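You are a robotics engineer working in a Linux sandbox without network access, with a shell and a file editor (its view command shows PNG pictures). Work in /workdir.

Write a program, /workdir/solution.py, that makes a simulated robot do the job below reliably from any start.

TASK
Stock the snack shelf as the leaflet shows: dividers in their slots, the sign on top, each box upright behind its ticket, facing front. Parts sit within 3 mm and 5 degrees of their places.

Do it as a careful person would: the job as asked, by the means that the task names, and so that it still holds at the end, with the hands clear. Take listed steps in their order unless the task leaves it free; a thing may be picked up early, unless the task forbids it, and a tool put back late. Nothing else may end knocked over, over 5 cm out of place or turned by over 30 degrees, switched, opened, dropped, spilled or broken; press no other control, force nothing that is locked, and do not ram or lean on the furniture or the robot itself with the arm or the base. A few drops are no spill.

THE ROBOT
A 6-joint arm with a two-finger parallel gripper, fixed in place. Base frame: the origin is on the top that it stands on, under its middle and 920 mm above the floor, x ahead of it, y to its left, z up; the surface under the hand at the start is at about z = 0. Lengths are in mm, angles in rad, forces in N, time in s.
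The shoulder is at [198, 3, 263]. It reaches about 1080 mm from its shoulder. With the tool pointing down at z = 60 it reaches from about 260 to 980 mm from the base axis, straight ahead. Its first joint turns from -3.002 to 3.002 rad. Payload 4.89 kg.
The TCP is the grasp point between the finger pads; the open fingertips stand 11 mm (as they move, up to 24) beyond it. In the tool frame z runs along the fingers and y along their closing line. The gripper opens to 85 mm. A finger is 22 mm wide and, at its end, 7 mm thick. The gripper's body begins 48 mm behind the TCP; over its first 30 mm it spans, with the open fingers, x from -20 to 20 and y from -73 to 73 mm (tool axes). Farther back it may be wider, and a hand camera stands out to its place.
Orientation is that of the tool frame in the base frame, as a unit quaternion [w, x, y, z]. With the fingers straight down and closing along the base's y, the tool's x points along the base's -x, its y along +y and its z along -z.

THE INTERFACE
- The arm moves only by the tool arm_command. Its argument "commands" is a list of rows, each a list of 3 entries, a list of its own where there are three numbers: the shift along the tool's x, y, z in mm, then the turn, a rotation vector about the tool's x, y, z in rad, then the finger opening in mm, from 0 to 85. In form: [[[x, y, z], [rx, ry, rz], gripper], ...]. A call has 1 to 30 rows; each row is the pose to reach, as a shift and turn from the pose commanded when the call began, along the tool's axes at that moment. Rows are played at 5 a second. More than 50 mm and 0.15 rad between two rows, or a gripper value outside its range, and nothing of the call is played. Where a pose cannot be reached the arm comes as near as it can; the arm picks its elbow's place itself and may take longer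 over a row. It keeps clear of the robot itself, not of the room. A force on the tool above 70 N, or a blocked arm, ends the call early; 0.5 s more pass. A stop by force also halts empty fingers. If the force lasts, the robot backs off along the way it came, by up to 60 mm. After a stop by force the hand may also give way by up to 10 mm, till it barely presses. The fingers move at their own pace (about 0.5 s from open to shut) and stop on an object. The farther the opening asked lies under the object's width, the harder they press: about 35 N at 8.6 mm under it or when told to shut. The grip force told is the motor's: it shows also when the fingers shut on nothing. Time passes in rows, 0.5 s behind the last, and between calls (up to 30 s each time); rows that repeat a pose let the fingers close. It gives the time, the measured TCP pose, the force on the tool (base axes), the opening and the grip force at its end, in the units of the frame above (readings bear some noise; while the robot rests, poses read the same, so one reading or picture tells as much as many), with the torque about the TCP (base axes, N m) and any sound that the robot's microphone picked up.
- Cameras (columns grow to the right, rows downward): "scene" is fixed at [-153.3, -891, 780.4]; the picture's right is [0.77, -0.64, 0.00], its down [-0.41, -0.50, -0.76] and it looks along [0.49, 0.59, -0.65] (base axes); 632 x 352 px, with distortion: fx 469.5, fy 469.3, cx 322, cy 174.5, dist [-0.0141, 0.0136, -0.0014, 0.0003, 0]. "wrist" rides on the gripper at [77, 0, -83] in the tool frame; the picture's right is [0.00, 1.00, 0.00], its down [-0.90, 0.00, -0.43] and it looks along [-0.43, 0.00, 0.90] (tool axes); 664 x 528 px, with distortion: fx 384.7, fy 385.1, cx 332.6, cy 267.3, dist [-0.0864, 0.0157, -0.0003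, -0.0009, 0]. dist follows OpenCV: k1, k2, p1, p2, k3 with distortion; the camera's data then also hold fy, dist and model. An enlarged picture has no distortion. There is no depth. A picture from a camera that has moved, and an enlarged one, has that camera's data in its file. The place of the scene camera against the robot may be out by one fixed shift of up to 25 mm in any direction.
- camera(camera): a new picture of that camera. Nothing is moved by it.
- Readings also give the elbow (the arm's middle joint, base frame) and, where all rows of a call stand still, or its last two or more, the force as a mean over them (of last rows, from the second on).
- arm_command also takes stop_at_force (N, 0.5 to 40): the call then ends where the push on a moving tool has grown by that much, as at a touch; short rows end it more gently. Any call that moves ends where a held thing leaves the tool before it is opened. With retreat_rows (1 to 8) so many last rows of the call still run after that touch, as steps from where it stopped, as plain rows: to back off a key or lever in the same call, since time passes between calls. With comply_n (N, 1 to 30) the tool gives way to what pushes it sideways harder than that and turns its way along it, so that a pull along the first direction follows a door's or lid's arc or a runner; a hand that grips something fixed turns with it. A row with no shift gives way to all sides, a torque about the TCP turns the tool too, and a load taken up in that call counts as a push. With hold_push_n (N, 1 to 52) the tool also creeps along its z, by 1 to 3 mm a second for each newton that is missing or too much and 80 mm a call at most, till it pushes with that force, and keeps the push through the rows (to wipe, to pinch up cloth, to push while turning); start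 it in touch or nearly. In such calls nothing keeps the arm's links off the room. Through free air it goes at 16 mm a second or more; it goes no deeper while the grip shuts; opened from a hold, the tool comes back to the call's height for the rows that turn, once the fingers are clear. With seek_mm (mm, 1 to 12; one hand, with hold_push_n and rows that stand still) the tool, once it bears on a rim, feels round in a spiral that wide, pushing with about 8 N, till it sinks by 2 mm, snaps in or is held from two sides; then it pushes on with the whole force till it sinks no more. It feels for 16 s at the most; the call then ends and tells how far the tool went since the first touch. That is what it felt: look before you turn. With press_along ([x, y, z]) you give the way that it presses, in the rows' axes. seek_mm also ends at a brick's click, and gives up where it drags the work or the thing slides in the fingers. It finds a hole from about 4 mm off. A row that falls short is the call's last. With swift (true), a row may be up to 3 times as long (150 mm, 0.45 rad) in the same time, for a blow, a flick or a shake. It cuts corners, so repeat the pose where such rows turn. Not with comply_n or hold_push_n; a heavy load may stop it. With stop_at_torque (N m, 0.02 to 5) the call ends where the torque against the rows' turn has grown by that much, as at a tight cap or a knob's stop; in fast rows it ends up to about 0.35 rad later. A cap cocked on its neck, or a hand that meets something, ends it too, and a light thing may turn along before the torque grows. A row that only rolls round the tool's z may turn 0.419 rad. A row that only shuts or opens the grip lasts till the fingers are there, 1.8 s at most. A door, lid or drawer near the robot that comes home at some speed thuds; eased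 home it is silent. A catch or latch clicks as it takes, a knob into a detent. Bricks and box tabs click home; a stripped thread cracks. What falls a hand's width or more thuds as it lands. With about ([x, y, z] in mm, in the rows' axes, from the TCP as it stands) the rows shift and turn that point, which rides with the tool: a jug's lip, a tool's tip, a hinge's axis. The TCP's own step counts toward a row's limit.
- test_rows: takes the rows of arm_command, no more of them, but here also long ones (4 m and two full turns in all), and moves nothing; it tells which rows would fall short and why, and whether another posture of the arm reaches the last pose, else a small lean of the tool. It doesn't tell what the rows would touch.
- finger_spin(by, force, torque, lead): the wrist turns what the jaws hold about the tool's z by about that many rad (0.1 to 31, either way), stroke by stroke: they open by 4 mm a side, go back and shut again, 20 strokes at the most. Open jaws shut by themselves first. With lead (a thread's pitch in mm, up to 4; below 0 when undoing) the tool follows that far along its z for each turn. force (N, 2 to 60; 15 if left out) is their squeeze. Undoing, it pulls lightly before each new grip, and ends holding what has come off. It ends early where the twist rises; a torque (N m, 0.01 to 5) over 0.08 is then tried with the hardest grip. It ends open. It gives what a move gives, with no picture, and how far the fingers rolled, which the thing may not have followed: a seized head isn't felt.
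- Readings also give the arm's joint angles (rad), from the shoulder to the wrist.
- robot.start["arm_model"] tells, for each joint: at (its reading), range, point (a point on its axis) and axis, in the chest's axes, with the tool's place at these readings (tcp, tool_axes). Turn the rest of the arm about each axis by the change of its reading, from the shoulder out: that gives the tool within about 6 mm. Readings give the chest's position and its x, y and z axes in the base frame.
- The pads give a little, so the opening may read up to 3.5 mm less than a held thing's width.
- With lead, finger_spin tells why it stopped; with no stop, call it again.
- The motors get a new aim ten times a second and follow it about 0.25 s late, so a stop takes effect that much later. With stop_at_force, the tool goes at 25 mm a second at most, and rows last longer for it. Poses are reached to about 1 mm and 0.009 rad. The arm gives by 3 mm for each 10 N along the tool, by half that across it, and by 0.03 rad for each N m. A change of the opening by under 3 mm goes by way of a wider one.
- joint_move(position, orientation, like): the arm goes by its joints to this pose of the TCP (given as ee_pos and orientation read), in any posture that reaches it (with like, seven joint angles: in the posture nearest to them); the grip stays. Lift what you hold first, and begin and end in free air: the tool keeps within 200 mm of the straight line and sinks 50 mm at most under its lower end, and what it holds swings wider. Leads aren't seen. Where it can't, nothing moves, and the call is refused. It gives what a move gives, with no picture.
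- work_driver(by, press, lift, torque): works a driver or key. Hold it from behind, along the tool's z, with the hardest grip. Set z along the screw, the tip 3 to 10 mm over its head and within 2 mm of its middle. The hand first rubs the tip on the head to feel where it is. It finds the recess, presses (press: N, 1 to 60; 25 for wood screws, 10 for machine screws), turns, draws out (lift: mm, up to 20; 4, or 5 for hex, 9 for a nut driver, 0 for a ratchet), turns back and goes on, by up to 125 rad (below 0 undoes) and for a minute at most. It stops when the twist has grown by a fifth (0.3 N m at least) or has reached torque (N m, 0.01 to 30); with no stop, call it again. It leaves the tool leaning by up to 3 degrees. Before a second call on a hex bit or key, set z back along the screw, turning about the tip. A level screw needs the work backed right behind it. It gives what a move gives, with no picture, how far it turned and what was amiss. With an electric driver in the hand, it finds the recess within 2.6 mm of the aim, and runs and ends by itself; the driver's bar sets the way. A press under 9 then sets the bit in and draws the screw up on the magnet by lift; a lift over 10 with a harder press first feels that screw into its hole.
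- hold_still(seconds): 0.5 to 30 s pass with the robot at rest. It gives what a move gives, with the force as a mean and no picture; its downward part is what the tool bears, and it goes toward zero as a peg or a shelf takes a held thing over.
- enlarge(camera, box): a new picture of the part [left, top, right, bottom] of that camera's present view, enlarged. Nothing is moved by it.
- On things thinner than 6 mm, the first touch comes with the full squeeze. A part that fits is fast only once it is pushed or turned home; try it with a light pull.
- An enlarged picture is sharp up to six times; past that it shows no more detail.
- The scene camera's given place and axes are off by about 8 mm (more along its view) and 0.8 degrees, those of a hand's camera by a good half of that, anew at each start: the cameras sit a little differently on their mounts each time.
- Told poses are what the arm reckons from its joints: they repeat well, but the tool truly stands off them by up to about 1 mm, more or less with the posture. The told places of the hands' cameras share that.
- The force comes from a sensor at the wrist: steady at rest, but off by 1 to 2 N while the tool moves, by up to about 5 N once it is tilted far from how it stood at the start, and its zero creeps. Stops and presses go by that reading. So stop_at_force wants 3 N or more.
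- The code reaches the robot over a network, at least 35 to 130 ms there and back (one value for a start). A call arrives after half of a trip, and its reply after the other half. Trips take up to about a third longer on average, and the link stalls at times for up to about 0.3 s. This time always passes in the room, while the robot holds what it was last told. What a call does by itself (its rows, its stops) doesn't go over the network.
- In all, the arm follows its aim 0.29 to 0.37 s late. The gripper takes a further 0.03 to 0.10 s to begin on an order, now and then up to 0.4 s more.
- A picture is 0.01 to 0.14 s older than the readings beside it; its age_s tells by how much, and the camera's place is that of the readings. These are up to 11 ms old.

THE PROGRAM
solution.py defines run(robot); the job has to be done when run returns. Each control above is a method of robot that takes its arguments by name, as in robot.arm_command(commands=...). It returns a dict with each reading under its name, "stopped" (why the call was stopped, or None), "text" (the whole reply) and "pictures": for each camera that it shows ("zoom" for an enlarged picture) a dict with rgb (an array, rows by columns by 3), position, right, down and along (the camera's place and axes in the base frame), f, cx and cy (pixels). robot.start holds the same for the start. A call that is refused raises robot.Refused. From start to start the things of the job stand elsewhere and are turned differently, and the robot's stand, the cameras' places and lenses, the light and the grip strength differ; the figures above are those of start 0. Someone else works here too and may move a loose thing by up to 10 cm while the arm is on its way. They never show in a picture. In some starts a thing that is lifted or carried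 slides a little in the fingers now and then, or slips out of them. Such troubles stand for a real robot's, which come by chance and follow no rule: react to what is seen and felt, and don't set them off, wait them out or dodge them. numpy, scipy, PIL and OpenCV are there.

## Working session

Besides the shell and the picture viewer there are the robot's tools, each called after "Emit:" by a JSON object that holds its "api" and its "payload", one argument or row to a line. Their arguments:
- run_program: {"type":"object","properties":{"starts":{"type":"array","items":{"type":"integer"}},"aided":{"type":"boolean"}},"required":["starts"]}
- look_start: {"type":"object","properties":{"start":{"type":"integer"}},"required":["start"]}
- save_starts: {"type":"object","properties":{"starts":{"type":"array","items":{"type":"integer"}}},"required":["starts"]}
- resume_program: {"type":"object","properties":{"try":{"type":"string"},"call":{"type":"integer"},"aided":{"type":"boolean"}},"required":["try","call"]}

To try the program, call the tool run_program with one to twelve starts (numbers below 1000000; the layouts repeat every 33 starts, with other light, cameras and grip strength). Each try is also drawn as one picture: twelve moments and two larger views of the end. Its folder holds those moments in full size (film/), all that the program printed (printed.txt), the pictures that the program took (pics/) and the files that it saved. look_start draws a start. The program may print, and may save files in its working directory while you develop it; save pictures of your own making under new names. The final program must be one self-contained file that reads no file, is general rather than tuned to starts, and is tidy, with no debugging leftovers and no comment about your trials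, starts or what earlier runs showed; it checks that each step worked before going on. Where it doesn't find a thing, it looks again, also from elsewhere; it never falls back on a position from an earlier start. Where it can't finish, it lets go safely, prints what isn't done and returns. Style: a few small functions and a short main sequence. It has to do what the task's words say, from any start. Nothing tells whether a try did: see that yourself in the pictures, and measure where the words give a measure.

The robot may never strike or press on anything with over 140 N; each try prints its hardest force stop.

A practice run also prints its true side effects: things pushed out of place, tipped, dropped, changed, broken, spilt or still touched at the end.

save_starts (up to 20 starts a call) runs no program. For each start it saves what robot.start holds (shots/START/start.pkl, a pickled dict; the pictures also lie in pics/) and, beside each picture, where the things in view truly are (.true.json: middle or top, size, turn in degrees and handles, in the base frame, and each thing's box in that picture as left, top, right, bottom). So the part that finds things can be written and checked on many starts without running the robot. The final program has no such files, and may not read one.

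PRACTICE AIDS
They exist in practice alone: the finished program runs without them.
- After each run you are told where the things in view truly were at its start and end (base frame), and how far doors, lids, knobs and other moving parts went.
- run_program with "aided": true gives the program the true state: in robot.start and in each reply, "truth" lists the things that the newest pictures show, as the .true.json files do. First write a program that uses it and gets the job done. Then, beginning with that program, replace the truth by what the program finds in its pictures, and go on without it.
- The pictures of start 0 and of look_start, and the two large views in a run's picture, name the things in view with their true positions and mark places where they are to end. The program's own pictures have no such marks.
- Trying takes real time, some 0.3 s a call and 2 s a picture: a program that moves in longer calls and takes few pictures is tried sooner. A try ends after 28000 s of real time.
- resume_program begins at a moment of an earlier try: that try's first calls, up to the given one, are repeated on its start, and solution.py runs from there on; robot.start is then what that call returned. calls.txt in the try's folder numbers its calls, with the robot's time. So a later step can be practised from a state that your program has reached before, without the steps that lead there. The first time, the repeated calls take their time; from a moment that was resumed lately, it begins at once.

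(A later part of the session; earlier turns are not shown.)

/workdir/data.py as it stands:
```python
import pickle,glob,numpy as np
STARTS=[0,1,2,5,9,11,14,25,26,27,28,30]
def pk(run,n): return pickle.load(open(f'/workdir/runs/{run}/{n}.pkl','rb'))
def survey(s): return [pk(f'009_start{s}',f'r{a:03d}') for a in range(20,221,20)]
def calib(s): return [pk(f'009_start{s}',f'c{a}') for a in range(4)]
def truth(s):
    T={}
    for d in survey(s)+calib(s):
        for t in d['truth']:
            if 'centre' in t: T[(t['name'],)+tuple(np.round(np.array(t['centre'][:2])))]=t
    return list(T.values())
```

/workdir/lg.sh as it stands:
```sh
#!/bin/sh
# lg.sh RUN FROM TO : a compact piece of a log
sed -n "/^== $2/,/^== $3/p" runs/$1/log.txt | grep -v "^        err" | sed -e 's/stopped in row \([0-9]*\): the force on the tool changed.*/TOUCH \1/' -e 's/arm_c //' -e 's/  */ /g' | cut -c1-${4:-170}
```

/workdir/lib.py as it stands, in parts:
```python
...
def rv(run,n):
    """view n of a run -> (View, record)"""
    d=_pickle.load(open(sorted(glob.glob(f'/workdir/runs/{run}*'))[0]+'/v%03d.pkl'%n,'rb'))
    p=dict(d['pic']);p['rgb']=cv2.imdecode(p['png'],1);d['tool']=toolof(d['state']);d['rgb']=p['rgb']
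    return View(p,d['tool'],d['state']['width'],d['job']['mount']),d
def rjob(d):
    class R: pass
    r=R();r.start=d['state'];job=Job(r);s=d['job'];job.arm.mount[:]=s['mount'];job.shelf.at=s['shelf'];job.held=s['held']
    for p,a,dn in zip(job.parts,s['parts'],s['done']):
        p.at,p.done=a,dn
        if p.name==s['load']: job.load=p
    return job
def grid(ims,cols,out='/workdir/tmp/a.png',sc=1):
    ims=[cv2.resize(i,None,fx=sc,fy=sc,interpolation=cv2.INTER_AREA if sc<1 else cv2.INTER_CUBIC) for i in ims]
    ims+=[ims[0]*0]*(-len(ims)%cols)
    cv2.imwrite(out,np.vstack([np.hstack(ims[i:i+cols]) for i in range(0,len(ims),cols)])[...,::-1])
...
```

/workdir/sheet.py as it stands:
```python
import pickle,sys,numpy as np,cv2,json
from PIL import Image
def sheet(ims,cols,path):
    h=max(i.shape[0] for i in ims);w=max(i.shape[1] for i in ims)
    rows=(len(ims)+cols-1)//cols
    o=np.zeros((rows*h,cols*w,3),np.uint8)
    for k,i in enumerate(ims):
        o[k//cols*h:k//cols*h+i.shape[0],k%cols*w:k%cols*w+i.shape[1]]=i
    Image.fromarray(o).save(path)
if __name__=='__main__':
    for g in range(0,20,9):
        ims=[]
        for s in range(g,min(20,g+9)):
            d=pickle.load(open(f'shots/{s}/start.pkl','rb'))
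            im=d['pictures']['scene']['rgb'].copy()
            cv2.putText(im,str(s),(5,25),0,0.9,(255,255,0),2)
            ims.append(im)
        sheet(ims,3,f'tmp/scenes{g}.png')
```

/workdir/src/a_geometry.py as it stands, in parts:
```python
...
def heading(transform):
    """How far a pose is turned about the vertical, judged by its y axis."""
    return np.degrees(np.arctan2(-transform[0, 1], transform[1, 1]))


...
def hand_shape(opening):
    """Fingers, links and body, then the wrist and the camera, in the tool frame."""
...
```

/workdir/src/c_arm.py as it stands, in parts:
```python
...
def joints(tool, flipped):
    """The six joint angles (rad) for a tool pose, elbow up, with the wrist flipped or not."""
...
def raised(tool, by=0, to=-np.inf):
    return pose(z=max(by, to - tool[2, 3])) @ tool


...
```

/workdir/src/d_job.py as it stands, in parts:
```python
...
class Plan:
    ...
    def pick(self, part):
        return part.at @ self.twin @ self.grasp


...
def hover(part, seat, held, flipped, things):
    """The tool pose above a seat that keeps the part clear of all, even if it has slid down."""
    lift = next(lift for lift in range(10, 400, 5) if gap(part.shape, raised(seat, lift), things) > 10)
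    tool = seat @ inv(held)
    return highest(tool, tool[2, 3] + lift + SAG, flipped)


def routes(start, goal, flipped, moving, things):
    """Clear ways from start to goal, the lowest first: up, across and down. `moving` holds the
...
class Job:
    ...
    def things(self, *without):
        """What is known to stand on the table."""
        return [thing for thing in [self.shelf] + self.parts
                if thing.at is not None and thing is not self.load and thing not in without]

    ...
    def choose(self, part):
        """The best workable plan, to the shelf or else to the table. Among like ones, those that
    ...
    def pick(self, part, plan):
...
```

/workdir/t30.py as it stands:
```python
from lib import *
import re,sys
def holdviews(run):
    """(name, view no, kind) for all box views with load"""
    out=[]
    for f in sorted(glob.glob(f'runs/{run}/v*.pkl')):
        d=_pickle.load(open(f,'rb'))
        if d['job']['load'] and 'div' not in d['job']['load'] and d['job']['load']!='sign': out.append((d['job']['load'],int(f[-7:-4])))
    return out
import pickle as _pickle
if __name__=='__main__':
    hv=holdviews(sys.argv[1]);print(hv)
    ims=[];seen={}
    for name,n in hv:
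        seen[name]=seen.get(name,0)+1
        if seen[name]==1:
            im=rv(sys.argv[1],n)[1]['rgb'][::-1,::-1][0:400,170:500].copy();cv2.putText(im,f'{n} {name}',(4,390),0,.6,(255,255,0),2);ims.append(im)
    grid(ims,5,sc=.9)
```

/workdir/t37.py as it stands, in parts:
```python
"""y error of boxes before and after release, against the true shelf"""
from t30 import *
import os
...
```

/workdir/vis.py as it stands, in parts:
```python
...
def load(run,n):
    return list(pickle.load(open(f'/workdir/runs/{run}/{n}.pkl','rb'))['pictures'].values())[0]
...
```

```bash
cd /workdir && sed -i 's/^from t30 import \*$/from t30 import *\nimport pickle as _pickle/' t37.py && python3 t37.py 022 023; grep -h "test:" runs/023_start18/log.txt | sed -n 1,9p | cut -c1-130; grep -n "test_rows" runs/023_start15/calls.txt | sed -n '/^98:/p;/^99:/p' | cut -c1-300; cat > t38.py <<'E'
from lib import *
v,d=rv('023_start15',23);j=rjob(d);p=j.parts[2];print(p.name,d['state']['joint angles'],joints(d['tool'],False))
j.arm.allows=lambda *a:True;j.set_wrist=lambda f:None
plan=j.choose(p);st=raised(plan.pick(p),25);j.load=p;held=inv(plan.grasp)
goal=hover(p,plan.seat,held,False,j.things());print(joints(st,False),joints(goal,False),heading(st),heading(goal))
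for path in islice(routes(st,goal,False,[(hand_shape(4),np.eye(4)),(p.shape,held)],j.things()),2):
    print(len(path),np.array([joints(t,False)[5] for t in path]))
import pickle
s=pickle.load(open('shots/15/start.pkl','rb'));print([q['range'] for q in s['arm_model']['joints']] if 'joints' in s['arm_model'] else s['arm_model'])
E
python3 t38.py
```

```text
art1 pre -0.0/-0.2/-0.2 waf 1.5/1.2/0.4 coc 2.5/2.4/0.1 gum 1.5/1.6/0.2 tof 0.4/-0.0/-0.1 fig 0.7/1.2/-0.4 alm 0.6/0.8/-0.1
art15 pre 0.1/0.8/0.1 waf 1.2/1.7/0.0 coc 1.2/2.4/-0.1 gum 0.7/1.6/0.3 tof 2.2/0.9/0.3 fig 0.5/1.1/-0.1 alm 2.9/-0.6/0.3
art16 pre -0.8/0.1/-0.3 waf 0.2/1.1/-0.3 coc 2.3/1.9/-0.3 gum -0.8/0.1/-0.3 min 0.8/1.4/-0.0 tof 1.1/1.4/0.6
art17 pre -0.9/1.0/-1.0 waf 0.1/1.9/-0.8 coc 1.9/1.8/-0.5 gum -0.4/0.8/-0.7 min 0.5/1.5/-0.5 tof 0.7/1.5/-0.5 fig 0.5/1.1/-0.7 alm 0.3/1.1/-0.4
art18 pre -1.5/-0.9/-1.0 waf -0.6/1.4/-1.4 coc -0.0/1.2/-1.3 gum -0.2/1.0/-1.2 min 1.5/1.9/-0.9 tof -0.3/0.5/-0.9 fig 0.5/0.7/-0.5 alm -1.4/-1.1/-0.5
art19 pre 0.3/0.5/-0.1 waf 1.5/1.7/0.1 coc 2.4/2.4/0.3 gum 0.4/0.5/-0.1 min 2.9/1.9/0.0 tof 0.8/1.4/0.1 alm 0.6/0.0/0.5
art20 pre -0.3/-0.2/-1.2 coc 0.3/1.6/-1.1 min 0.6/0.3/-0.9 tof 0.3/1.0/-1.0 alm 0.5/0.6/-1.1
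art21 pre -0.6/-0.2/-0.2 waf 0.6/1.0/-0.6 coc 0.0/1.0/-0.3 gum -0.9/-0.4/-0.4 min 0.3/0.7/-0.3 tof 0.0/0.3/-0.3 fig -2.7/0.6/-0.6 alm -0.4/0.1/-0.6
art1 pre 0.1/-0.6/0.5 waf 0.7/0.8/0.2 coc 2.6/1.2/0.2 gum 0.1/-0.5/0.2 min 1.6/1.6/0.3 tof 1.1/1.7/-0.0 fig 2.1/2.0/-0.3 alm 1.1/1.0/-0.0
art15 pre 0.8/1.1/0.0 waf 2.0/0.7/0.4 coc 1.2/1.4/0.6 gum 0.6/0.4/0.8 min 1.2/1.2/0.6 tof 1.2/1.9/0.3 fig 2.6/2.2/0.7 alm 1.1/0.6/0.9
art16 pre 0.5/0.0/0.0 waf 0.3/0.2/0.1 coc 1.3/0.7/0.0 gum -0.5/-0.3/-0.0 min 1.1/0.5/0.8 tof 1.2/0.8/0.7 fig 0.8/0.6/0.8 alm 1.3/0.6/0.9
art18 pre -0.9/-0.4/-0.7 waf 0.7/0.7/-1.0 coc -0.1/-0.3/-0.1 gum -0.6/0.1/-0.5 min 0.9/0.1/-0.3 tof -0.5/-0.9/-0.4 fig 0.4/0.9/-0.2 alm -0.3/-0.3/-0.0
art19 pre -0.9/-0.4/-0.4 waf 1.5/1.1/0.0 coc 2.4/0.9/0.2 gum 1.2/0.5/-0.2 min 1.8/1.6/-0.2 tof 1.8/-0.2/0.1 fig 2.1/1.8/-0.2 alm 1.9/1.1/1.0
art20 pre -1.3/-0.3/-1.5 waf -0.7/-1.4/-1.5 coc 1.3/1.1/-1.0 gum 0.9/0.8/-1.1 min -0.4/-0.0/-1.1 tof 0.4/1.2/-1.0 fig -0.0/-1.2/-1.2 alm -1.5/-0.4/-1.3
art22 pre 0.7/0.9/0.6 waf 1.0/0.8/0.6 coc 2.9/1.5/0.8 oat 2.1/0.6/0.9 gum 1.8/1.2/0.7 tof 2.6/1.9/0.8 fig 2.9/1.5/0.8 alm 1.0/-0.0/0.7 min 1.5/0.9/0.6
art23 pre 1.0/1.4/0.8 waf 2.1/-0.1/1.2 coc 2.5/0.9/1.4 gum 1.6/-1.0/1.0 min 2.8/0.2/0.6 tof 2.1/-0.1/0.8 fig 2.3/1.7/1.0 alm 2.7/0.4/1.3
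true y, seen y, shelf belief err, believed foot y, held truth-belief y, tilt, true x, foot z
pre 16 [-0.23  0.16 -0.27  0.24 -0.12  0.12  0.66  0.84] [0.75 0.67 0.62 0.58]
waf 15 [ 0.8   0.86 -0.17  0.03  0.08  8.93  0.13  3.  ] [0.83 0.81 0.73 0.73]
coc 16 [ 1.54  1.38 -0.07 -0.02  0.16  8.88 -0.07  3.09] [1.02 0.69 0.68 0.52]
gum 15 [ 0.38  0.43 -0.08  0.02  0.21  6.87 -0.17  2.11] [0.88 0.74 0.62 0.73]
tof 16 [ 0.95  0.82 -0.03  0.3   0.17  7.    0.07  2.68] [0.87 0.8  0.61 1.05]
fig 13 [ 0.98  1.1  -0.07  0.08 -0.08  6.85  0.03  2.  ] [1.41 0.83 0.66 1.11]
alm 15 [ 0.69  0.25  0.11 -0.09  0.16  6.53 -0.23  2.58] [1.23 0.64 0.75 0.79]
min 14 [ 1.23  0.99 -0.08  0.19  0.06  7.07 -0.12  2.3 ] [0.87 0.66 0.61 0.82]
oat 1 [ 2.09  0.57  0.92 -0.3   0.19  9.    0.39  2.89] [0. 0. 0. 0.]
   #209 test: would fall short: row 11, 12, 13, 14 (row 11: the arm would meet the robot's body; short by 17.0 mm 
   #221 test: would fall short: row 19, 20 (row 19: joint 6 at its end (1 is at the shoulder); short by 5.0 mm and
   #222 test: would fall short: row 20, 21, 22 (row 20: joint 6 at its end (1 is at the shoulder); short by 5.0 mm
   #223 test: would fall short: row 20, 21 (row 20: joint 6 at its end (1 is at the shoulder); short by 6.0 mm and
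   #224 test: would fall short: row 20, 21 (row 20: joint 6 at its end (1 is at the shoulder); short by 6.0 mm and
   #225 test: would fall short: row 28, 29 (row 28: joint 6 at its end (1 is at the shoulder); short by 4.0 mm and
   #226 test: would fall short: row 19, 20, 21 (row 19: joint 6 at its end (1 is at the shoulder); short by 8.0 mm
   #227 test: would fall short: row 29, 30 (row 29: joint 6 at its end (1 is at the shoulder); short by 4.0 mm and
   #228 test: would fall short: row 19, 20 (row 19: joint 6 at its end (1 is at the shoulder); short by 5.0 mm and
98:98 184.2 s test_rows
99:99 184.6 s test_rows
back divider 3 [0.337, -0.082, 0.0, 2.519, 2.438, 1.569, -2.875] [ 0.34 -0.08  2.52  2.44  1.57 -2.88]
[ 0.34  0.17  2.58  2.75  1.57 -2.87] [-0.69 -0.25  2.54  2.29  1.57  2.49] -176.03993298009905 177.78506333001152
58 [-2.87 -2.87 -2.87 -2.87 -2.77 -2.67 -2.57 -2.47 -2.37 -2.27 -2.16 -2.06 -1.96 -1.86 -1.76 -1.66 -1.56 -1.46 -1.36 -1.25 -1.15 -1.05 -0.95 -0.85 -0.75 -0.65 -0.55 -0.45
 -0.34 -0.24 -0.14 -0.04  0.06  0.16  0.26  0.36  0.46  0.56  0.67  0.77  0.87  0.97  1.07  1.17  1.27  1.37  1.47  1.58  1.68  1.78  1.88  1.98  2.08  2.18  2.29  2.39
  2.49  2.49]
64 [-2.87 -2.87 -2.87 -2.87 -2.79 -2.7  -2.61 -2.52 -2.43 -2.34 -2.26 -2.17 -2.08 -1.99 -1.9  -1.82 -1.73 -1.64 -1.55 -1.46 -1.37 -1.29 -1.2  -1.11 -1.02 -0.93 -0.84 -0.76
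 -0.67 -0.58 -0.49 -0.4  -0.31 -0.22 -0.13 -0.04  0.04  0.13  0.22  0.31  0.4   0.49  0.58  0.67  0.76  0.86  0.95  1.04  1.13  1.22  1.31  1.4   1.49  1.59  1.68  1.77
  1.86  1.96  2.06  2.17  2.27  2.38  2.49  2.49]
{'at': [0.07662, 0.17575, 0.0, 1.73852, 1.91306, 1.57062, 0.07906], 'range': [[-2.96706, 2.96706], [-1.65806, 1.95477], [0.0, 0.0], [0.03491, 2.86234], [-1.15192, 4.76475], [-2.96706, 2.96706], [-3.05433, 3.05433]], 'point': [[60.0, 0.0, 0.0], [49.4, 137.6, 0.0], [49.4, 137.6, 0.0], [133.6, 12.7, 418.5], [501.6, 41.0, 286.5], [491.8, 167.6, 286.5], [591.4, 175.3, 186.4]], 'axis': [[0.0, 0.0, 1.0], [-0.0766, 0.9971, 0.0], [0.0, 0.0, 0.0], [-0.0766, 0.9971, 0.0], [0.0766, -0.9971, 0.0], [-0.9971, -0.0766, 0.0011], [-0.0012, 0.0001, -1.0]], 'slides': [False, False, False, False, False, False, False], 'tcp': [591.3, 175.3, 44.3], 'tool_axes': [[-1.0, 0.0024, 0.0012], [0.0024, 1.0, 0.0001], [-0.0012, 0.0001, -1.0]]}
```

```bash
cd /workdir && ./lg.sh 023_start15 "back divider 4" "front divider 1" 150 | sed -n 14,32p | grep -v "view"; python3 - <<'E'
from lib import *
ims=[]
for n in (27,28,31,32):
    v,d=rv('023_start15',n);im=d['rgb'][::-1,::-1][60:420,130:530].copy();cv2.putText(im,str(n),(4,18),0,.6,(255,255,0),2);ims.append(im)
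    print(n,[(t['centre'],t['yaw'],t.get('tilt')) for t in d['truth'] if 'divider' in t['name'] and t['centre'][2]>60])
grid(ims,4,sc=.95)
E
```

```text
 #149 n=5 t=272 [316.4, 261.8, 77.8] F [0.1, 0.6, -0.1] w 1.9 18.4 
 #151 n=25 t=278 [397.5, -38.5, 208.6] F [-0.5, 0.8, 0.7] w 1.9 18.6 
 #152 n=9 t=281 [366.4, -144.0, 174.6] F [-0.1, 0.4, 1.0] w 1.9 19.0 
 held truth - belief [ 2.8 -0.1 -24.6] 88.0 1
 fit track_shelf [ 0.3 0.1 0.1 -0. 0. -0. ] support 0.75 (350.4 -29.6 -0.0 | -92.2)
 #154 n=8 t=283 [366.7, -144.3, 163.9] F [-0.1, -0.8, 2.1] w 1.9 18.2 TOUCH 6
 SEEK the tool went since the first touch: [0.0, 3.2, 0.7]
 #155 n=10 t=300 [366.8, -141.5, 164.4] F [-2.3, 0.8, 9.7] w 0.0 14.9 
 lower miss [ 0. 2.8 51.4 -0.3 -0.4 0.1] False
 #157 n=4 t=301 [366.4, -141.4, 176.7] F [-0.6, -0.1, 0.7] w 0.0 20.4 stopped in row 3: the held thing left the tool; the commanded pose is now the me
!! TROUBLE back divider 4 stopped in row 3: the held thing left the tool; the commanded pose is now the measured one
 #158 n=3 t=303 [366.4, -141.4, 176.7] F [-0.2, -0.1, 0.5] w 13.9 0.1 
 #159 n=7 t=305 [366.4, -141.3, 236.9] F [-0.2, 0.3, 0.0] w 13.9 0.1 
== back divider 4 None real 591 cpu 49
 #161 n=14 t=309 [300.8, -164.5, 339.6] F [-0.6, 0.8, 0.0] w 84.7 0.0 
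 #164 n=5 t=311 [450.2, -221.8, 339.8] F [-1.1, 0.9, 0.7] w 84.7 0.2 
27 [([375.0, 72.0, 90.0], 88.0, 2), ([372.0, -1.0, 90.0], 88.0, 0), ([368.0, -81.0, 150.0], 88.0, 1)]
28 [([375.0, 72.0, 90.0], 88.0, 2), ([372.0, -1.0, 90.0], 88.0, 0), ([370.0, -82.0, 90.0], 88.0, 0)]
31 [([375.0, 72.0, 90.0], 88.0, 2), ([372.0, -1.0, 90.0], 88.0, 0), ([369.0, -144.0, 127.0], 88.0, 1), ([370.0, -82.0, 90.0], 88.0, 0)]
32 [([375.0, 73.0, 90.0], 88.0, 0), ([372.0, -1.0, 90.0], 88.0, 0), ([362.0, -143.0, 102.0], 91.0, 59), ([370.0, -82.0, 90.0], 88.0, 0)]
```

View /workdir/tmp/a.png

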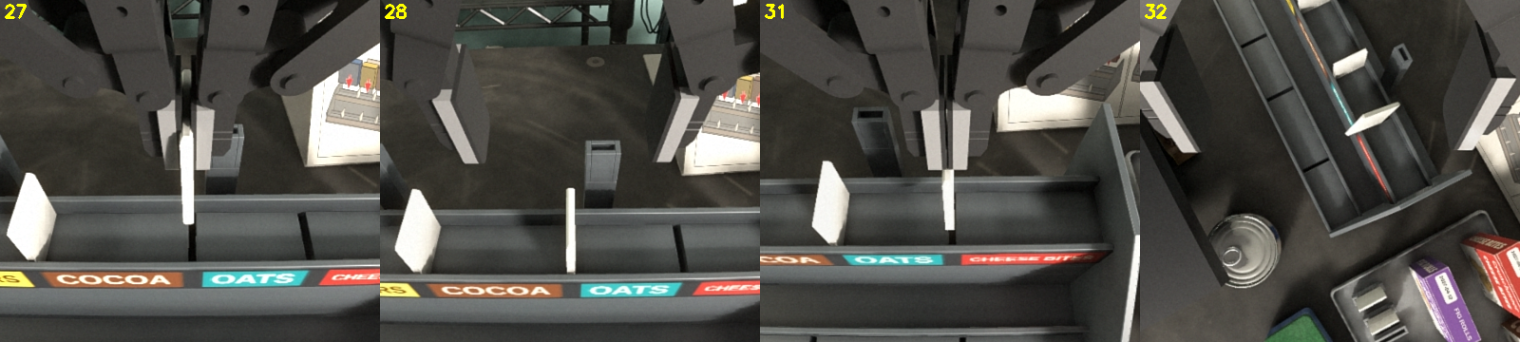

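```bash
cd /workdir && ls && wc -l src/*.py && cat src/a_geometry.py
```

```text
__pycache__
build.sh
data.py
dev.py
fitshelf.py
geo.py
grips.py
kin.py
lg.sh
lib.py
mk.py
mk2.py
moved.py
pics
rep.py
runs
sheet.py
shots
sim.py
solution.py
src
start0
sub.py
t1.py
t10.py
t11.py
t12.py
t13.py
t14.py
t15.py
t16.py
t17.py
t18.py
t19.py
t2.py
t20.py
t21.py
t22.py
t23.py
t24.py
t25.py
t26.py
t27.py
t28.py
t3.py
t30.py
t31.py
t32.py
t33.py
t34.py
t35.py
t36.py
t37.py
t38.py
t4.py
t5.py
t6.py
t7.py
t8.py
t9.py
tmp
vis.py
  257 src/a_geometry.py
  277 src/b_vision.py
  177 src/c_arm.py
  469 src/d_job.py
  124 src/z_debug.py
 1304 total
"""Stock the snack shelf as its leaflet shows: dividers, sign, back row, front row.

Things are found by fitting their edges to wrist-camera pictures. Poses are 4 x 4 matrices in
mm, angles are in degrees unless said otherwise. A part's own frame lies in the middle of its
top: x along its width, y to its back, z up. The shelf's lies in the middle of its underside.
"""
from contextlib import suppress
from dataclasses import dataclass, field, replace
from functools import cached_property, lru_cache
from heapq import heappop, heappush
from itertools import groupby, islice, product

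import cv2
import numpy as np
from numpy.linalg import inv, norm
from scipy.optimize import least_squares
from scipy.spatial.transform import Rotation


# ---------------------------------------------------------------- geometry

def frame(rotation, position):
    result = np.eye(4)
    result[:3, :3], result[:3, 3] = rotation.as_matrix(), position
    return result


def pose(x=0, y=0, z=0, yaw=0, pitch=0, roll=0):
    return frame(Rotation.from_euler("ZYX", [yaw, pitch, roll], degrees=True), (x, y, z))


def twist(six):
    """The pose for a shift and a rotation vector."""
    return frame(Rotation.from_rotvec(six[3:], degrees=True), six[:3])


def offset(a, b):
    """Shift and rotation vector from pose a to pose b, in a's axes."""
    step = inv(a) @ b
    return np.r_[step[:3, 3], Rotation.from_matrix(step[:3, :3]).as_rotvec(degrees=True)]


def apply(transform, points):
    return points @ transform[:3, :3].T + transform[:3, 3]


def heading(transform):
    """How far a pose is turned about the vertical, judged by its y axis."""
    return np.degrees(np.arctan2(-transform[0, 1], transform[1, 1]))


def bearing(transform):
    """The direction in which a pose lies from the robot."""
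    return np.degrees(np.arctan2(transform[1, 3], transform[0, 3]))


def facing(transform):
    """The pose turned by a quarter, so that its x axis points away from the robot."""
    return transform @ pose(yaw=90 if transform[:2, 1] @ transform[:2, 3] > 0 else -90)


def block(x0, x1, y0, y1, z0, z1):
    return x0, x1, [(y0, z0), (y1, z0), (y1, z1), (y0, z1)]


def patch(x0, x1, y0, y1, z0=0, z1=0):
    """Points spread over a rectangle."""
    axes = [np.linspace(a, b, 1 + int(abs(b - a) / 2)) for a, b in ((x0, x1), (y0, y1), (z0, z1))]
    return np.array(list(product(*axes)))


class Shape:
    """Convex prisms along x, each (x0, x1, counter-clockwise outline in y and z)."""

    def __init__(self, prisms, spacing=3.0):
        points, ways, planes, corners = [], [], [], []
        for x0, x1, outline in prisms:
            ends = [np.array([(x, y, z) for y, z in outline], float) for x in (x0, x1)]
            edges = {(*a, *b) for a, b in zip(*ends)}
            edges |= {(*end[i - 1], *end[i]) for end in ends for i in range(len(end))}
            for a, b in (np.reshape(edge, (2, 3)) for edge in sorted(edges)):
                if norm(b - a) > 1:
                    count = int(np.ceil(norm(b - a) / spacing))
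                    points += list(a + np.outer((np.arange(count) + 0.5) / count, b - a))
                    ways += [(b - a) / norm(b - a)] * count
            faces = [(-1, 0, 0, x0), (1, 0, 0, -x1)]
            for a, b in zip(np.roll(ends[0], 1, 0), ends[0]):
                out = np.cross(b - a, (1, 0, 0)) / norm(b - a)
                faces.append((*out, -out @ a))
            planes.append((faces + faces)[:7])
            corners.append(np.vstack(ends))
        self.points, self.ways = np.array(points), np.array(ways)
        self.planes, self.corners = np.array(planes), corners

    def faces(self, where):
        return self.planes @ inv(where)


def distance(points, faces):
    """A lower bound of each point's distance from the solids; below zero inside them."""
    return (faces[..., :3] @ points.T + faces[..., 3:]).max(1).min(0)


def hidden(points, eye, faces):
    """Which points a solid hides from the eye."""
    a = faces[..., :3] @ points.T + faces[..., 3:] + 0.15
    b = faces[..., :3] @ eye[:, None] + faces[..., 3:] + 0.15
    cut = a / (a - b + 1e-12)
    enters = np.where((a > 0) & (b < 0), cut, 0).max(1)
    leaves = np.where((a < 0) & (b > 0), cut, 1).min(1)
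    return ((enters < leaves) & ~((a > 0) & (b > 0)).any(1)).any(0)


# ---------------------------------------------------------------- the things

TRAY_FLOOR = 4
WHITE = None
HALF_TURN = pose(yaw=180)
# Each tier of the shelf: the middle of its lane, its floor, its slots, and its boxes from left
# to right as (name, width, height, hue, saturation, the side of the lid that bears the date
# label, a grip in N that does not harm the contents).
TIERS = [
    (20.3, 78, (-103.9, -29.3, 51.3, 113.9),
     [("pretzels", 88, 100, 217, 0.56, 1, 9), ("wafers", 66, 96, 50, 0.69, 1, 3.4),
      ("cocoa", 72, 104, 22, 0.46, 1, 9), ("oats", 54, 92, 182, 0.49, 1, 9),
      ("cheese bites", 78, 100, 3, 0.6, -1, 9)]),
    (-54.8, 22, (-137.9, -51.3, 23.3, 119.9),
     [("gummies", 54, 60, 343, 0.33, -1, 5), ("mints", 78, 70, 120, 0.39, -1, 9),
      ("toffee", 66, 66, 30, 0.7, -1, 9), ("fig rolls", 88, 74, 275, 0.41, -1, 4.5),
      ("almonds", 72, 68, 0, 0, 1, 9)]),
]
INNER_END, SLOT_DEPTH, SOCKET_Y, SOCKET_TOP, SOCKET_DEPTH = 198.2, 14, 69.4, 112, 26


@dataclass(eq=False)
class Thing:
    name: str
    shape: Shape
    size: tuple                                   # width, thickness, height
    outline: Shape                                # the edges that show while it stands
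    top: Shape = None                             # those of them that tell its place best
    skin: np.ndarray = None                       # points in print that show between the fingers
    paint: list = field(default_factory=list)     # (colour, weight, points)
    lettering: np.ndarray = None                  # points in print that a half turn would miss
    place: np.ndarray = None                      # where it belongs, in the shelf's frame
    socket: float = 0                             # how deep it plugs in there
    reversible: bool = False                      # whether it may go in either way round
    force: float = 45                             # how hard the fingers may press it (N)
    depth: float = 0                              # how far they should reach down its sides
    fallen: bool = False                          # whether it stands in for a part on its side
    at: np.ndarray = None                         # where it was last seen
    done: bool = False


def make_shelf():
    end, wall = INNER_END, [(-76.3, 0), (76.3, 0), (76.3, 112), (-1.4, 112), (-76.3, 50)]
    prisms = [(-end - 5, -end, wall), (end, end + 5, wall)]
    for y, floor, slots, _ in TIERS:
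        prisms += [block(-end, end, y - 21.8, y - 18, 0, floor + 12),
                   block(-end, end, y + 18, y + 21.8, 0, floor + 12),
                   block(-end, end, y - 18, y + 18, 0, floor)]
        prisms += [block(x - 2.3, x + 2.3, y - 18, y + 18, floor - 0.5, floor) for x in slots]
    for x in (-70, 70):
        prisms += [block(x - a, x + a, SOCKET_Y - b, SOCKET_Y + b, low, SOCKET_TOP)
                   for a, b, low in ((9.8, 5.2, 0), (6.8, 2.3, SOCKET_TOP - 0.5))]
    shape = Shape(prisms, spacing=5)
    return Thing("shelf", shape, (406, 153, 0), shape)


def make_divider(name, x, y, floor):
    around = [patch(-15, 15, 6, 8), patch(-15, 15, -8, -6),
              patch(20, 28, -2, 2), patch(-28, -20, -2, 2)]
    paint = [(WHITE, 1, patch(-15, 15, -1, 1)), (WHITE, -1, np.vstack(around))]
    whole, upper = (Shape([block(-x, x, -2, 2, -z, 0)], 1.4) for x, z in ((17, 52), (16.5, 52 - SLOT_DEPTH)))
    return Thing(name, whole, (34, 4, 52), upper, upper, None, paint, socket=SLOT_DEPTH, depth=32,
                 place=pose(x, y, floor - SLOT_DEPTH + 52, yaw=90), reversible=True)


def make_sign():
    whole, upper = (Shape([block(-100, 100, -2, 2, -50, 0), block(-76, -64, -2, 2, -z, -50),
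                           block(64, 76, -2, 2, -z, -50)], 2) for z in (145, 145 - SOCKET_DEPTH))
    paint = [(WHITE, 1, patch(-98, 98, -1, 1)),
             (WHITE, -0.7, np.vstack([patch(-98, 98, 5, 7), patch(-98, 98, -7, -5)]))]
    return Thing("sign", whole, (200, 4, 145), upper, upper, None, paint, socket=SOCKET_DEPTH, depth=46,
                 place=pose(0, SOCKET_Y, SOCKET_TOP - SOCKET_DEPTH + 145))


def make_box(name, width, height, hue, saturation, side, force, x, y, floor):
    """On a coloured lid the date label and the fold of the flap show as edges."""
    half, label = width / 2 - 0.4, sorted((0.088 * width * side, 0.459 * width * side))
    plain = patch(2 - half, half - 2, -13, -6)
    folds, labels, paint = (-14.6, 14.6), [], [(WHITE, 1, plain)]
    if saturation:
        folds, labels = (-14.6, -12.4, 14.6), [block(*label, -3.5, 9.9, -0.5, 0)]
        paint = [((hue, saturation), 0.7, plain),
                 (WHITE, 0.3, patch(label[0] + 1, label[1] - 1, -2, 9))]
    panels = [block(-half, half, a, b, -height, 0) for a, b in zip(folds, folds[1:])]
    whole = Shape([block(-half, half, -15, 15, -height, 0)])
    skin = np.vstack([patch(2 - half, half - 2, -11, 11)]
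                     + [patch(x, x, -11, 11, 3 - height, -3) for x in (-half, half)])
    return Thing(name, whole, (width, 30, height), Shape(panels + labels, 2.5),
                 Shape([block(-half, half, -14.6, 14.6, -0.5, 0)] + labels, 1.5), skin, paint,
                 patch(6 - half, half - 6, 2.2, 4.4),
                 place=pose(x, y, floor + height), force=force, depth=40)


@lru_cache
def fallen_forms(part):
    """Stand-ins for a part that lies on another side. Turning their x axis up stands the part
    up, or brings it a quarter turn nearer to that."""
    (x, y, z), (width, _, height), forms = np.eye(3), part.size, []
    sides = [(y, z if width < 80 else x)] + [(x, z), (-z, x)] * (not part.socket)
    for up, new_up in sides * (width < 100):
        axes = np.array([new_up, np.cross(up, new_up), up]).T
        a, b, c = size = tuple(int(side) for side in part.size @ abs(axes))
        inside = pose(z=-height / 2) @ frame(Rotation.from_matrix(axes), up * c / 2)
        shape = Shape([block(-a / 2, a / 2, -b / 2, b / 2, -c, 0)], 2)
        paint = [(part.paint[0][0], 1, patch(2 - a / 2, a / 2 - 2, 2 - b / 2, b / 2 - 2))]
        form = Thing(part.name, shape, size, shape, shape, None, paint, force=part.force,
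                     depth=min(c - 1, 40), socket=part.socket, reversible=part.reversible, fallen=True)
        if part.socket:
            form.place = part.place @ inside
        else:
            form.lettering = apply(inv(inside), patch(6 - width / 2, width / 2 - 6, -4, 4))
        forms.append(form)
    return forms


def make_steps():
    """The parts of each of the leaflet's steps."""
    dividers, boxes = [], []
    for row, (y, floor, slots, snacks) in zip(("back", "front"), TIERS):
        dividers.append([make_divider(f"{row} divider {i + 1}", x, y, floor)
                         for i, x in enumerate(slots)])
        sides = np.array([-INNER_END - 2, *slots, INNER_END + 2])
        boxes.append([make_box(*snack, x, y, floor)
                      for snack, x in zip(snacks, (sides[:-1] + sides[1:]) / 2)])
    return dividers + [[make_sign()]] + boxes


def fingertip(opening):
    """How far the fingertips stand beyond the TCP."""
    return 24.4 - 13.4 * ((opening - 8) / 77) ** 2


@lru_cache
def hand_shape(opening):
    """Fingers, links and body, then the wrist and the camera, in the tool frame."""
    y, tip, knuckle = opening / 2, fingertip(opening), 62 + 0.13 * opening
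    right = [(11, [(y, tip - 38), (y + 7.5, tip - 38), (y + 7.5, tip), (y, tip)]),
             (14, [(y, tip - 56), (y + 31, tip - 51), (y + 7.5, tip - 33), (y, tip - 33)]),
             (20, [(8, -90), (knuckle, -90), (knuckle, -64), (y + 31, tip - 51), (y, tip - 51)])]
    prisms = [(-x, x, side) for x, outline in right
              for side in (outline, [(-a, b) for a, b in outline[::-1]])]
    prisms += [block(-20, 20, -38, 38, -78, -48), block(-40, 40, -40, 40, -200, -78),
               block(40, 100, -45, 45, -115, -75)]
    return Shape(prisms, spacing=6)
```

```bash
cd /workdir && cat src/b_vision.py
```

```text
# ---------------------------------------------------------------- seeing

def sample(image, pixels):
    """Values of an image at pixels given as an array of rows by columns by 2."""
    return cv2.remap(image, pixels.astype(np.float32), None, cv2.INTER_LINEAR,
                     borderMode=cv2.BORDER_REPLICATE).astype(np.float32)


def likeness(rgb, colour):
    """From 0 to 1: how well pixels match a hue and saturation, or white, in any light."""
    hue, saturation, value = cv2.split(cv2.cvtColor(np.float32(rgb) / 255, cv2.COLOR_RGB2HSV))
    if colour is WHITE:
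        return np.clip(1.6 * value - 0.5, 0, 1) * np.clip(1.6 - 4 * saturation, 0, 1)
    off_hue = ((hue - colour[0] + 180) % 360 - 180) / (4 + 3 / colour[1])
    off_saturation = np.log((saturation + 0.02) / colour[1]) / 0.4
    return np.exp(-0.5 * (off_hue ** 2 + off_saturation ** 2)) * np.clip(value / 0.15 - 1, 0, 1)


class View:
    """A wrist picture without distortion. `mount` is the camera's error, shared by all views."""

    def __init__(self, picture, tool, opening, mount):
        axes = np.array([picture["right"], picture["down"], picture["along"]]).T
        self.told = frame(Rotation.from_matrix(axes), picture["position"])
        self.tool, self.mount = tool, mount
        lens = np.array([[picture["f"], 0, picture["cx"]],
                         [0, picture.get("fy", picture["f"]), picture["cy"]], [0, 0, 1]])
        rows, columns = picture["rgb"].shape[:2]
        self.lens = lens + [[0, 0, 24], [0, 0, 16], [0, 0, 0]]
        x, y = cv2.initUndistortRectifyMap(lens, np.array(picture.get("dist", np.zeros(5))), None,
                                           self.lens, (columns + 48, rows + 32), cv2.CV_32FC1)
        rgb = cv2.remap(picture["rgb"], x, y, cv2.INTER_CUBIC, borderMode=cv2.BORDER_REPLICATE)
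        rgb = cv2.GaussianBlur(np.float32(rgb), (0, 0), 0.7)
        self.rgb = np.uint8(rgb.round())
        self.slopes = [np.int16(cv2.Sobel(rgb, -1, dx, 1 - dx).round()) for dx in (1, 0)]
        self.level = np.int16(8 * (cv2.blur(rgb.mean(2), (7, 7)) + 25))     # scaled like the slopes
        free = ((x > 2) & (y > 2) & (x < columns - 3) & (y < rows - 3)).astype(np.uint8)
        for corners in hand_shape(round(opening)).corners[:7]:
            outline = cv2.convexHull(self.project(apply(tool, corners)).astype(np.int32))
            cv2.fillConvexPoly(free, outline, 0)
        self.free = cv2.erode(free, np.ones((9, 9)), borderValue=0)

    @property
    def camera(self):
        return self.told @ self.mount

    def project(self, points):
        rays = apply(inv(self.camera), points) @ self.lens.T
        return rays[:, :2] / np.maximum(rays[:, 2:], 1)

    def shows(self, points, faces):
        seen = sample(self.free, self.project(points)[None])[0] > 0.5
        seen[seen] = ~hidden(points[seen], self.camera[:3, 3], faces)
        return seen

    @cached_property
    def level_edges(self):
        """Edge strength times cos and sin of twice the heading that a level edge would have."""
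        dx, dy = np.float32(self.slopes)
        twice = ((dx + 1j * dy) ** 2).sum(2)
        slope = np.sqrt(twice)
        v, u = np.indices(slope.shape)
        line = np.dstack([slope.real, slope.imag, -slope.real * u - slope.imag * v])
        normal = line @ (self.lens @ self.camera[:3, :3].T)
        angle = 2 * np.arctan2(normal[..., 1], normal[..., 0])
        strength = abs(slope) / (abs(slope) + 0.08 * self.level)
        return np.dstack([-strength * np.cos(angle), -strength * np.sin(angle)]).astype(np.float32)


def from_above(views, images, corner, cells, cell, z):
    """The mean of the views' images on a level grid of square cells at height z."""
    total, count = 0, np.float32(0.2)
    grid = np.array([[cell, 0, corner[0]], [0, cell, corner[1]], [0, 0, z], [0, 0, 1]])
    for view, image in zip(views, images):
        warp = view.lens @ inv(view.camera)[:3] @ grid
        blur = 0.5 * cell * view.lens[0, 0] / max(view.camera[2, 3] - z, 50)
        seen, values = (cv2.warpPerspective(layer, warp, (cells, cells), flags=cv2.WARP_INVERSE_MAP
                                            | cv2.INTER_LINEAR).reshape(cells, cells, -1)
                        for layer in (view.free, cv2.GaussianBlur(image, (0, 0), blur)))
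        total, count = total + seen * values, count + seen
    return total / count


def search(thing, views, guess, radius, cell, turn=180, keep=4):
    """The likeliest poses within a radius and a turn about the vertical from the guess."""
    tilt = pose(z=guess[2, 3], yaw=-heading(guess)) @ pose(*-guess[:3, 3]) @ guess
    points, ways = apply(tilt, thing.outline.points), thing.outline.ways @ tilt[:3, :3].T
    top = (abs(ways[:, 2]) < 0.1) & (distance(points + (0, 0, 1), thing.shape.faces(tilt)) > 0.5)
    points, ways = points[top], np.exp(2j * np.arctan2(ways[top, 1], ways[top, 0]))
    rim = int((norm(points[:, :2], axis=1).max() + 15) / cell)
    inner = int(radius / cell)
    grid = guess[:2, 3] - (inner + rim) * cell, 2 * (inner + rim) + 1, cell
    edges, layers = [view.level_edges for view in views], []
    for z in np.unique(points[:, 2].round()):
        level = points[:, 2].round() == z
        layers.append((from_above(views, edges, *grid, z), points[level], ways[level] / len(ways)))
    for colour, weight, spots in thing.paint:
        spots, images = apply(tilt, spots), [likeness(view.rgb, colour) for view in views]
        layers.append((from_above(views, images, *grid, spots[:, 2].max()), spots,
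                       np.full(len(spots), 0.6 * weight / len(spots))))
    yaws = heading(guess) + np.linspace(-turn, turn, 2 + int(turn * rim / 50))
    best, best_yaw = np.full((2, 2 * inner + 1, 2 * inner + 1), -1, np.float32)
    for yaw in yaws:
        score = 0
        for image, spots, weights in layers:
            if np.iscomplexobj(weights):
                weights = (weights * np.exp(2j * np.radians(yaw))).view(float)
            kernel = np.zeros((2 * rim + 1, 2 * rim + 1, image.shape[2]), np.float32)
            u, v = (apply(pose(yaw=yaw), spots)[:, :2] / cell + rim).round().astype(int).T
            np.add.at(kernel, (v, u), weights.reshape(len(spots), -1))
            score = score + cv2.matchTemplate(image, kernel, cv2.TM_CCORR)
        best_yaw[score > best], best = yaw, np.maximum(score, best)
    v, u = np.nonzero(best == cv2.dilate(best, np.ones((9, 9))))
    return [pose(*guess[:2, 3] + (np.array([u[i], v[i]]) - inner) * cell, 0, best_yaw[v[i], u[i]])
            @ tilt for i in np.argsort(-best[v, u])[:keep]]


def edge_profiles(shape, where, view, others, steps):
    """For each visible edge point: the picture's edges at those steps (mm) across it, and how
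    far the point moves across for each of the six ways to move the shape."""
    points = apply(where, shape.points)
    seen = view.shows(points, np.vstack([shape.faces(where), *others]))
    if not seen.any():
        return np.zeros((0, len(steps))), np.zeros((0, 6))
    points, pixels = points[seen], view.project(points[seen])
    along = view.project(points + shape.ways[seen] @ where[:3, :3].T) - pixels
    along /= norm(along, axis=1, keepdims=True) + 1e-9
    across = along[:, ::-1] * (1, -1)
    scale = np.maximum(view.lens[0, 0] / apply(inv(view.camera), points)[:, 2:], 1.6)
    moves = [((view.project(apply(where @ twist(0.1 * way), shape.points[seen])) - pixels)
              * across).sum(1) for way in np.eye(6)]
    probes = pixels[:, None] + (scale * steps)[..., None] * across[:, None]
    dx, dy = (sample(slope, probes) for slope in view.slopes)
    crossing, running = (norm(dx * way[:, None, :1] + dy * way[:, None, 1:], axis=2)
                         for way in (across, along))
    peaks = (crossing >= np.roll(crossing, 1, 1)) & (crossing > np.roll(crossing, -1, 1))
    peaks[:, [0, -1]] = False
    slope = (np.maximum(crossing - running, 0) / sample(view.level, probes)) ** 2
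    return peaks * slope / (slope + 0.04 ** 2), np.array(moves).T / (0.1 * scale)


def fit(shape, start, views, slack, reaches=(5, 2.5, 1.5), others=()):
    """Move a shape onto the pictures' edges. `slack` is the doubt about the start pose in its
    six ways. Gives the pose and the share of its visible edges that the pictures bear out."""
    shift, stiffness = np.zeros(6), np.diag(1 / np.maximum(slack, 1e-3) ** 2)
    for reach in reaches:
        steps = np.linspace(-reach, reach, 41)
        peaks, moves = map(np.vstack, zip(*(
            edge_profiles(shape, start @ twist(shift), view, others, steps) for view in views)))
        change = np.zeros(6)
        for spread in np.geomspace(reach / 2, reach / 5, 10):
            pull = peaks * np.exp(-0.5 * ((steps - (moves @ change)[:, None]) / spread) ** 2)
            trust = pull.sum(1) / (pull.sum(1) + 0.4)
            aims = pull @ steps / (pull.sum(1) + 1e-9)
            change = np.linalg.solve(moves.T * trust @ moves + stiffness,
                                     moves.T @ (trust * aims) - stiffness @ shift)
        shift += change
    near = abs(steps - (moves @ change)[:, None]) < 0.8
    return start @ twist(shift), (peaks * near).max(1).sum() / (len(peaks) + 8)


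def mean_over(points, faces, views, measure, unseen):
    """The mean of measure(view, pixels) over a patch; views count by how large they show it."""
    total, weight = 20 * unseen, 20
    for view in views:
        pixels = view.project(points[view.shows(points, faces)]).astype(np.float32)
        if len(pixels) > 2:
            area = cv2.contourArea(cv2.convexHull(pixels))
            total, weight = total + area * measure(view, pixels[None]).mean(), weight + area
    return total / weight


def looks_right(thing, where, views, others):
    """How well a thing's colours and its lettering show, were it at that pose."""
    def colour_match(colour):
        return lambda view, pixels: likeness(sample(view.rgb, pixels), colour)

    def print_contrast(view, pixels):
        slope = norm(np.dstack([sample(slope, pixels) for slope in view.slopes]), axis=2)
        return slope / (slope + 0.1 * sample(view.level, pixels))

    faces = np.vstack([thing.shape.faces(where), *others])
    colours = sum(weight * mean_over(apply(where, spots), faces, views, colour_match(colour), 0)
                  for colour, weight, spots in thing.paint)
    if thing.lettering is None:
        return colours, 0
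    return colours, mean_over(apply(where, thing.lettering), faces, views, print_contrast, 0.25)


def sightings(part, views, guess, radius, others, keep=4, slack=(0.3, 0, 0)):
    """Convincing poses of a part near a guess as (rating, pose), the best first. `slack` is the
    doubt about its height and its two ways of leaning."""
    found, plain = [], part.lettering is None
    cell = 1.5 if radius < 200 else 2.5
    for start in search(part, views, guess, radius, cell, 90 if plain else 180, keep) + [guess]:
        for turned in [start] if plain else [start, start @ HALF_TURN]:
            where, support = fit(part.outline, turned, views, (3, 3, *slack, 4), others=others)
            colours, lettering = looks_right(part, where, views, others)
            rating = support * np.sqrt(max(colours, 0))
            if rating > 0.25:
                found.append((rating + lettering / 2, where))
    return sorted(found, key=lambda one: -one[0])


def fit_top(part, guess, view, others):
    """The exact pose of a standing part, from its top; and how well the view bears it out."""
    return max((fit(part.top, guess @ pose(x), [view], (1.5, 1, 0.1, 0, 0, 1), (2, 1.5), others)
                for x in ((0,) if part.skin is None else (-3, -1.5, 0, 1.5, 3))), key=lambda one: one[1])


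def print_marks(view):
    """Pixels and descriptors of small marks in the strip of a view between the fingers."""
    grey = np.log(view.rgb.mean(2, np.float32) + 20)
    detail = np.tanh(6 * (grey - cv2.GaussianBlur(grey, (0, 0), 5)))
    strip = abs(np.indices(grey.shape)[1] - view.lens[0, 2]) < 110
    marks, looks = cv2.SIFT_create(nOctaveLayers=5).detectAndCompute(np.uint8(128 + 127 * detail),
                                                                      np.uint8(strip))
    return np.array([mark.pt for mark in marks]), looks


def fit_hold(part, held, first, view):
    """How a box sits in the fingers, judged by its print, which sat at `held` in the first view.
    It may have slid down, or turned round the pads. Also gives how many marks bear that out."""
    def moved(move):
        return pose(z=5, pitch=move[2]) @ pose(z=-5) @ held @ pose(move[0], 0, -move[1])

    def misses(move):
        return (first.project(apply(first.tool @ moved(move), points)) - pixels).ravel()

    (before, looks), (after, new_looks) = print_marks(first), print_marks(view)
    pairs = [(a.queryIdx, a.trainIdx) for a, b in cv2.BFMatcher().knnMatch(looks, new_looks, k=2)
             if a.distance < 0.8 * b.distance]
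    if not pairs:
        return held, 0
    before, after = (pixels[index] for pixels, index in zip((before, after), np.transpose(pairs)))
    where = first.tool @ held
    skin = part.skin[~hidden(apply(where, part.skin), first.camera[:3, 3], part.shape.faces(where))]
    apart = before[:, None] - first.project(apply(where, skin))
    nearest, on_box = norm(apart, axis=2).argmin(1), norm(apart, axis=2).min(1) < 8
    points, pixels = skin[nearest][on_box], (after - apart[range(len(apart)), nearest])[on_box]
    if len(points) < 3:
        return held, 0
    fits = [least_squares(misses, (0, slide, 0), loss="cauchy") for slide in (0, 10, 20)]
    best = min(fits, key=lambda one: one.cost)
    return moved(best.x), (norm(best.fun.reshape(-1, 2), axis=1) < 2).sum()


def bare_spots(shelf, views):
    """Places on the table behind the shelf, those that the views show to be plainest first."""
    edges = [np.minimum(norm(np.dstack(view.slopes), axis=2) / view.level, 0.2) for view in views]
    clutter = cv2.GaussianBlur(from_above(views, edges, (-800, -800), 320, 5, 0), (0, 0), 11)
    spots = apply(facing(shelf.at), np.mgrid[160:201:40, -120:121:40, :1].reshape(3, -1).T)[:, :2]
    return sorted(spots, key=lambda spot: clutter[tuple(((spot[::-1] + 800) / 5).astype(int))])


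def calibrate(shelf, views):
    """Find the camera's mount error and the shelf's pose from views of the shelf."""
    def misses(values):
        views[0].mount[:] = twist(values[:6])
        where = shelf.at @ pose(*values[6:])
        return np.concatenate([(view.project(apply(where, points)) - pixels).ravel() / 10
                               for view, points, pixels in matches] + [values[8:9]])

    for slack in (3, 1):
        matches = []
        for view in views:
            guess = search(shelf, [view], shelf.at, 24, 2, turn=4)[0] if slack > 1 else shelf.at
            where = fit(shelf.shape, guess, [view], slack * np.array([1, 1, 1, 0.2, 0.2, 0.3]),
                        (4, 3, 2, 1.5))[0]
            seen = view.shows(apply(where, shelf.shape.points), shelf.shape.faces(where))
            points = shelf.shape.points[seen]
            matches.append((view, points, view.project(apply(where, points))))
        values = least_squares(misses, np.r_[offset(np.eye(4), views[0].mount), np.zeros(4)]).x
        misses(values)
        shelf.at = shelf.at @ pose(*values[6:])
```

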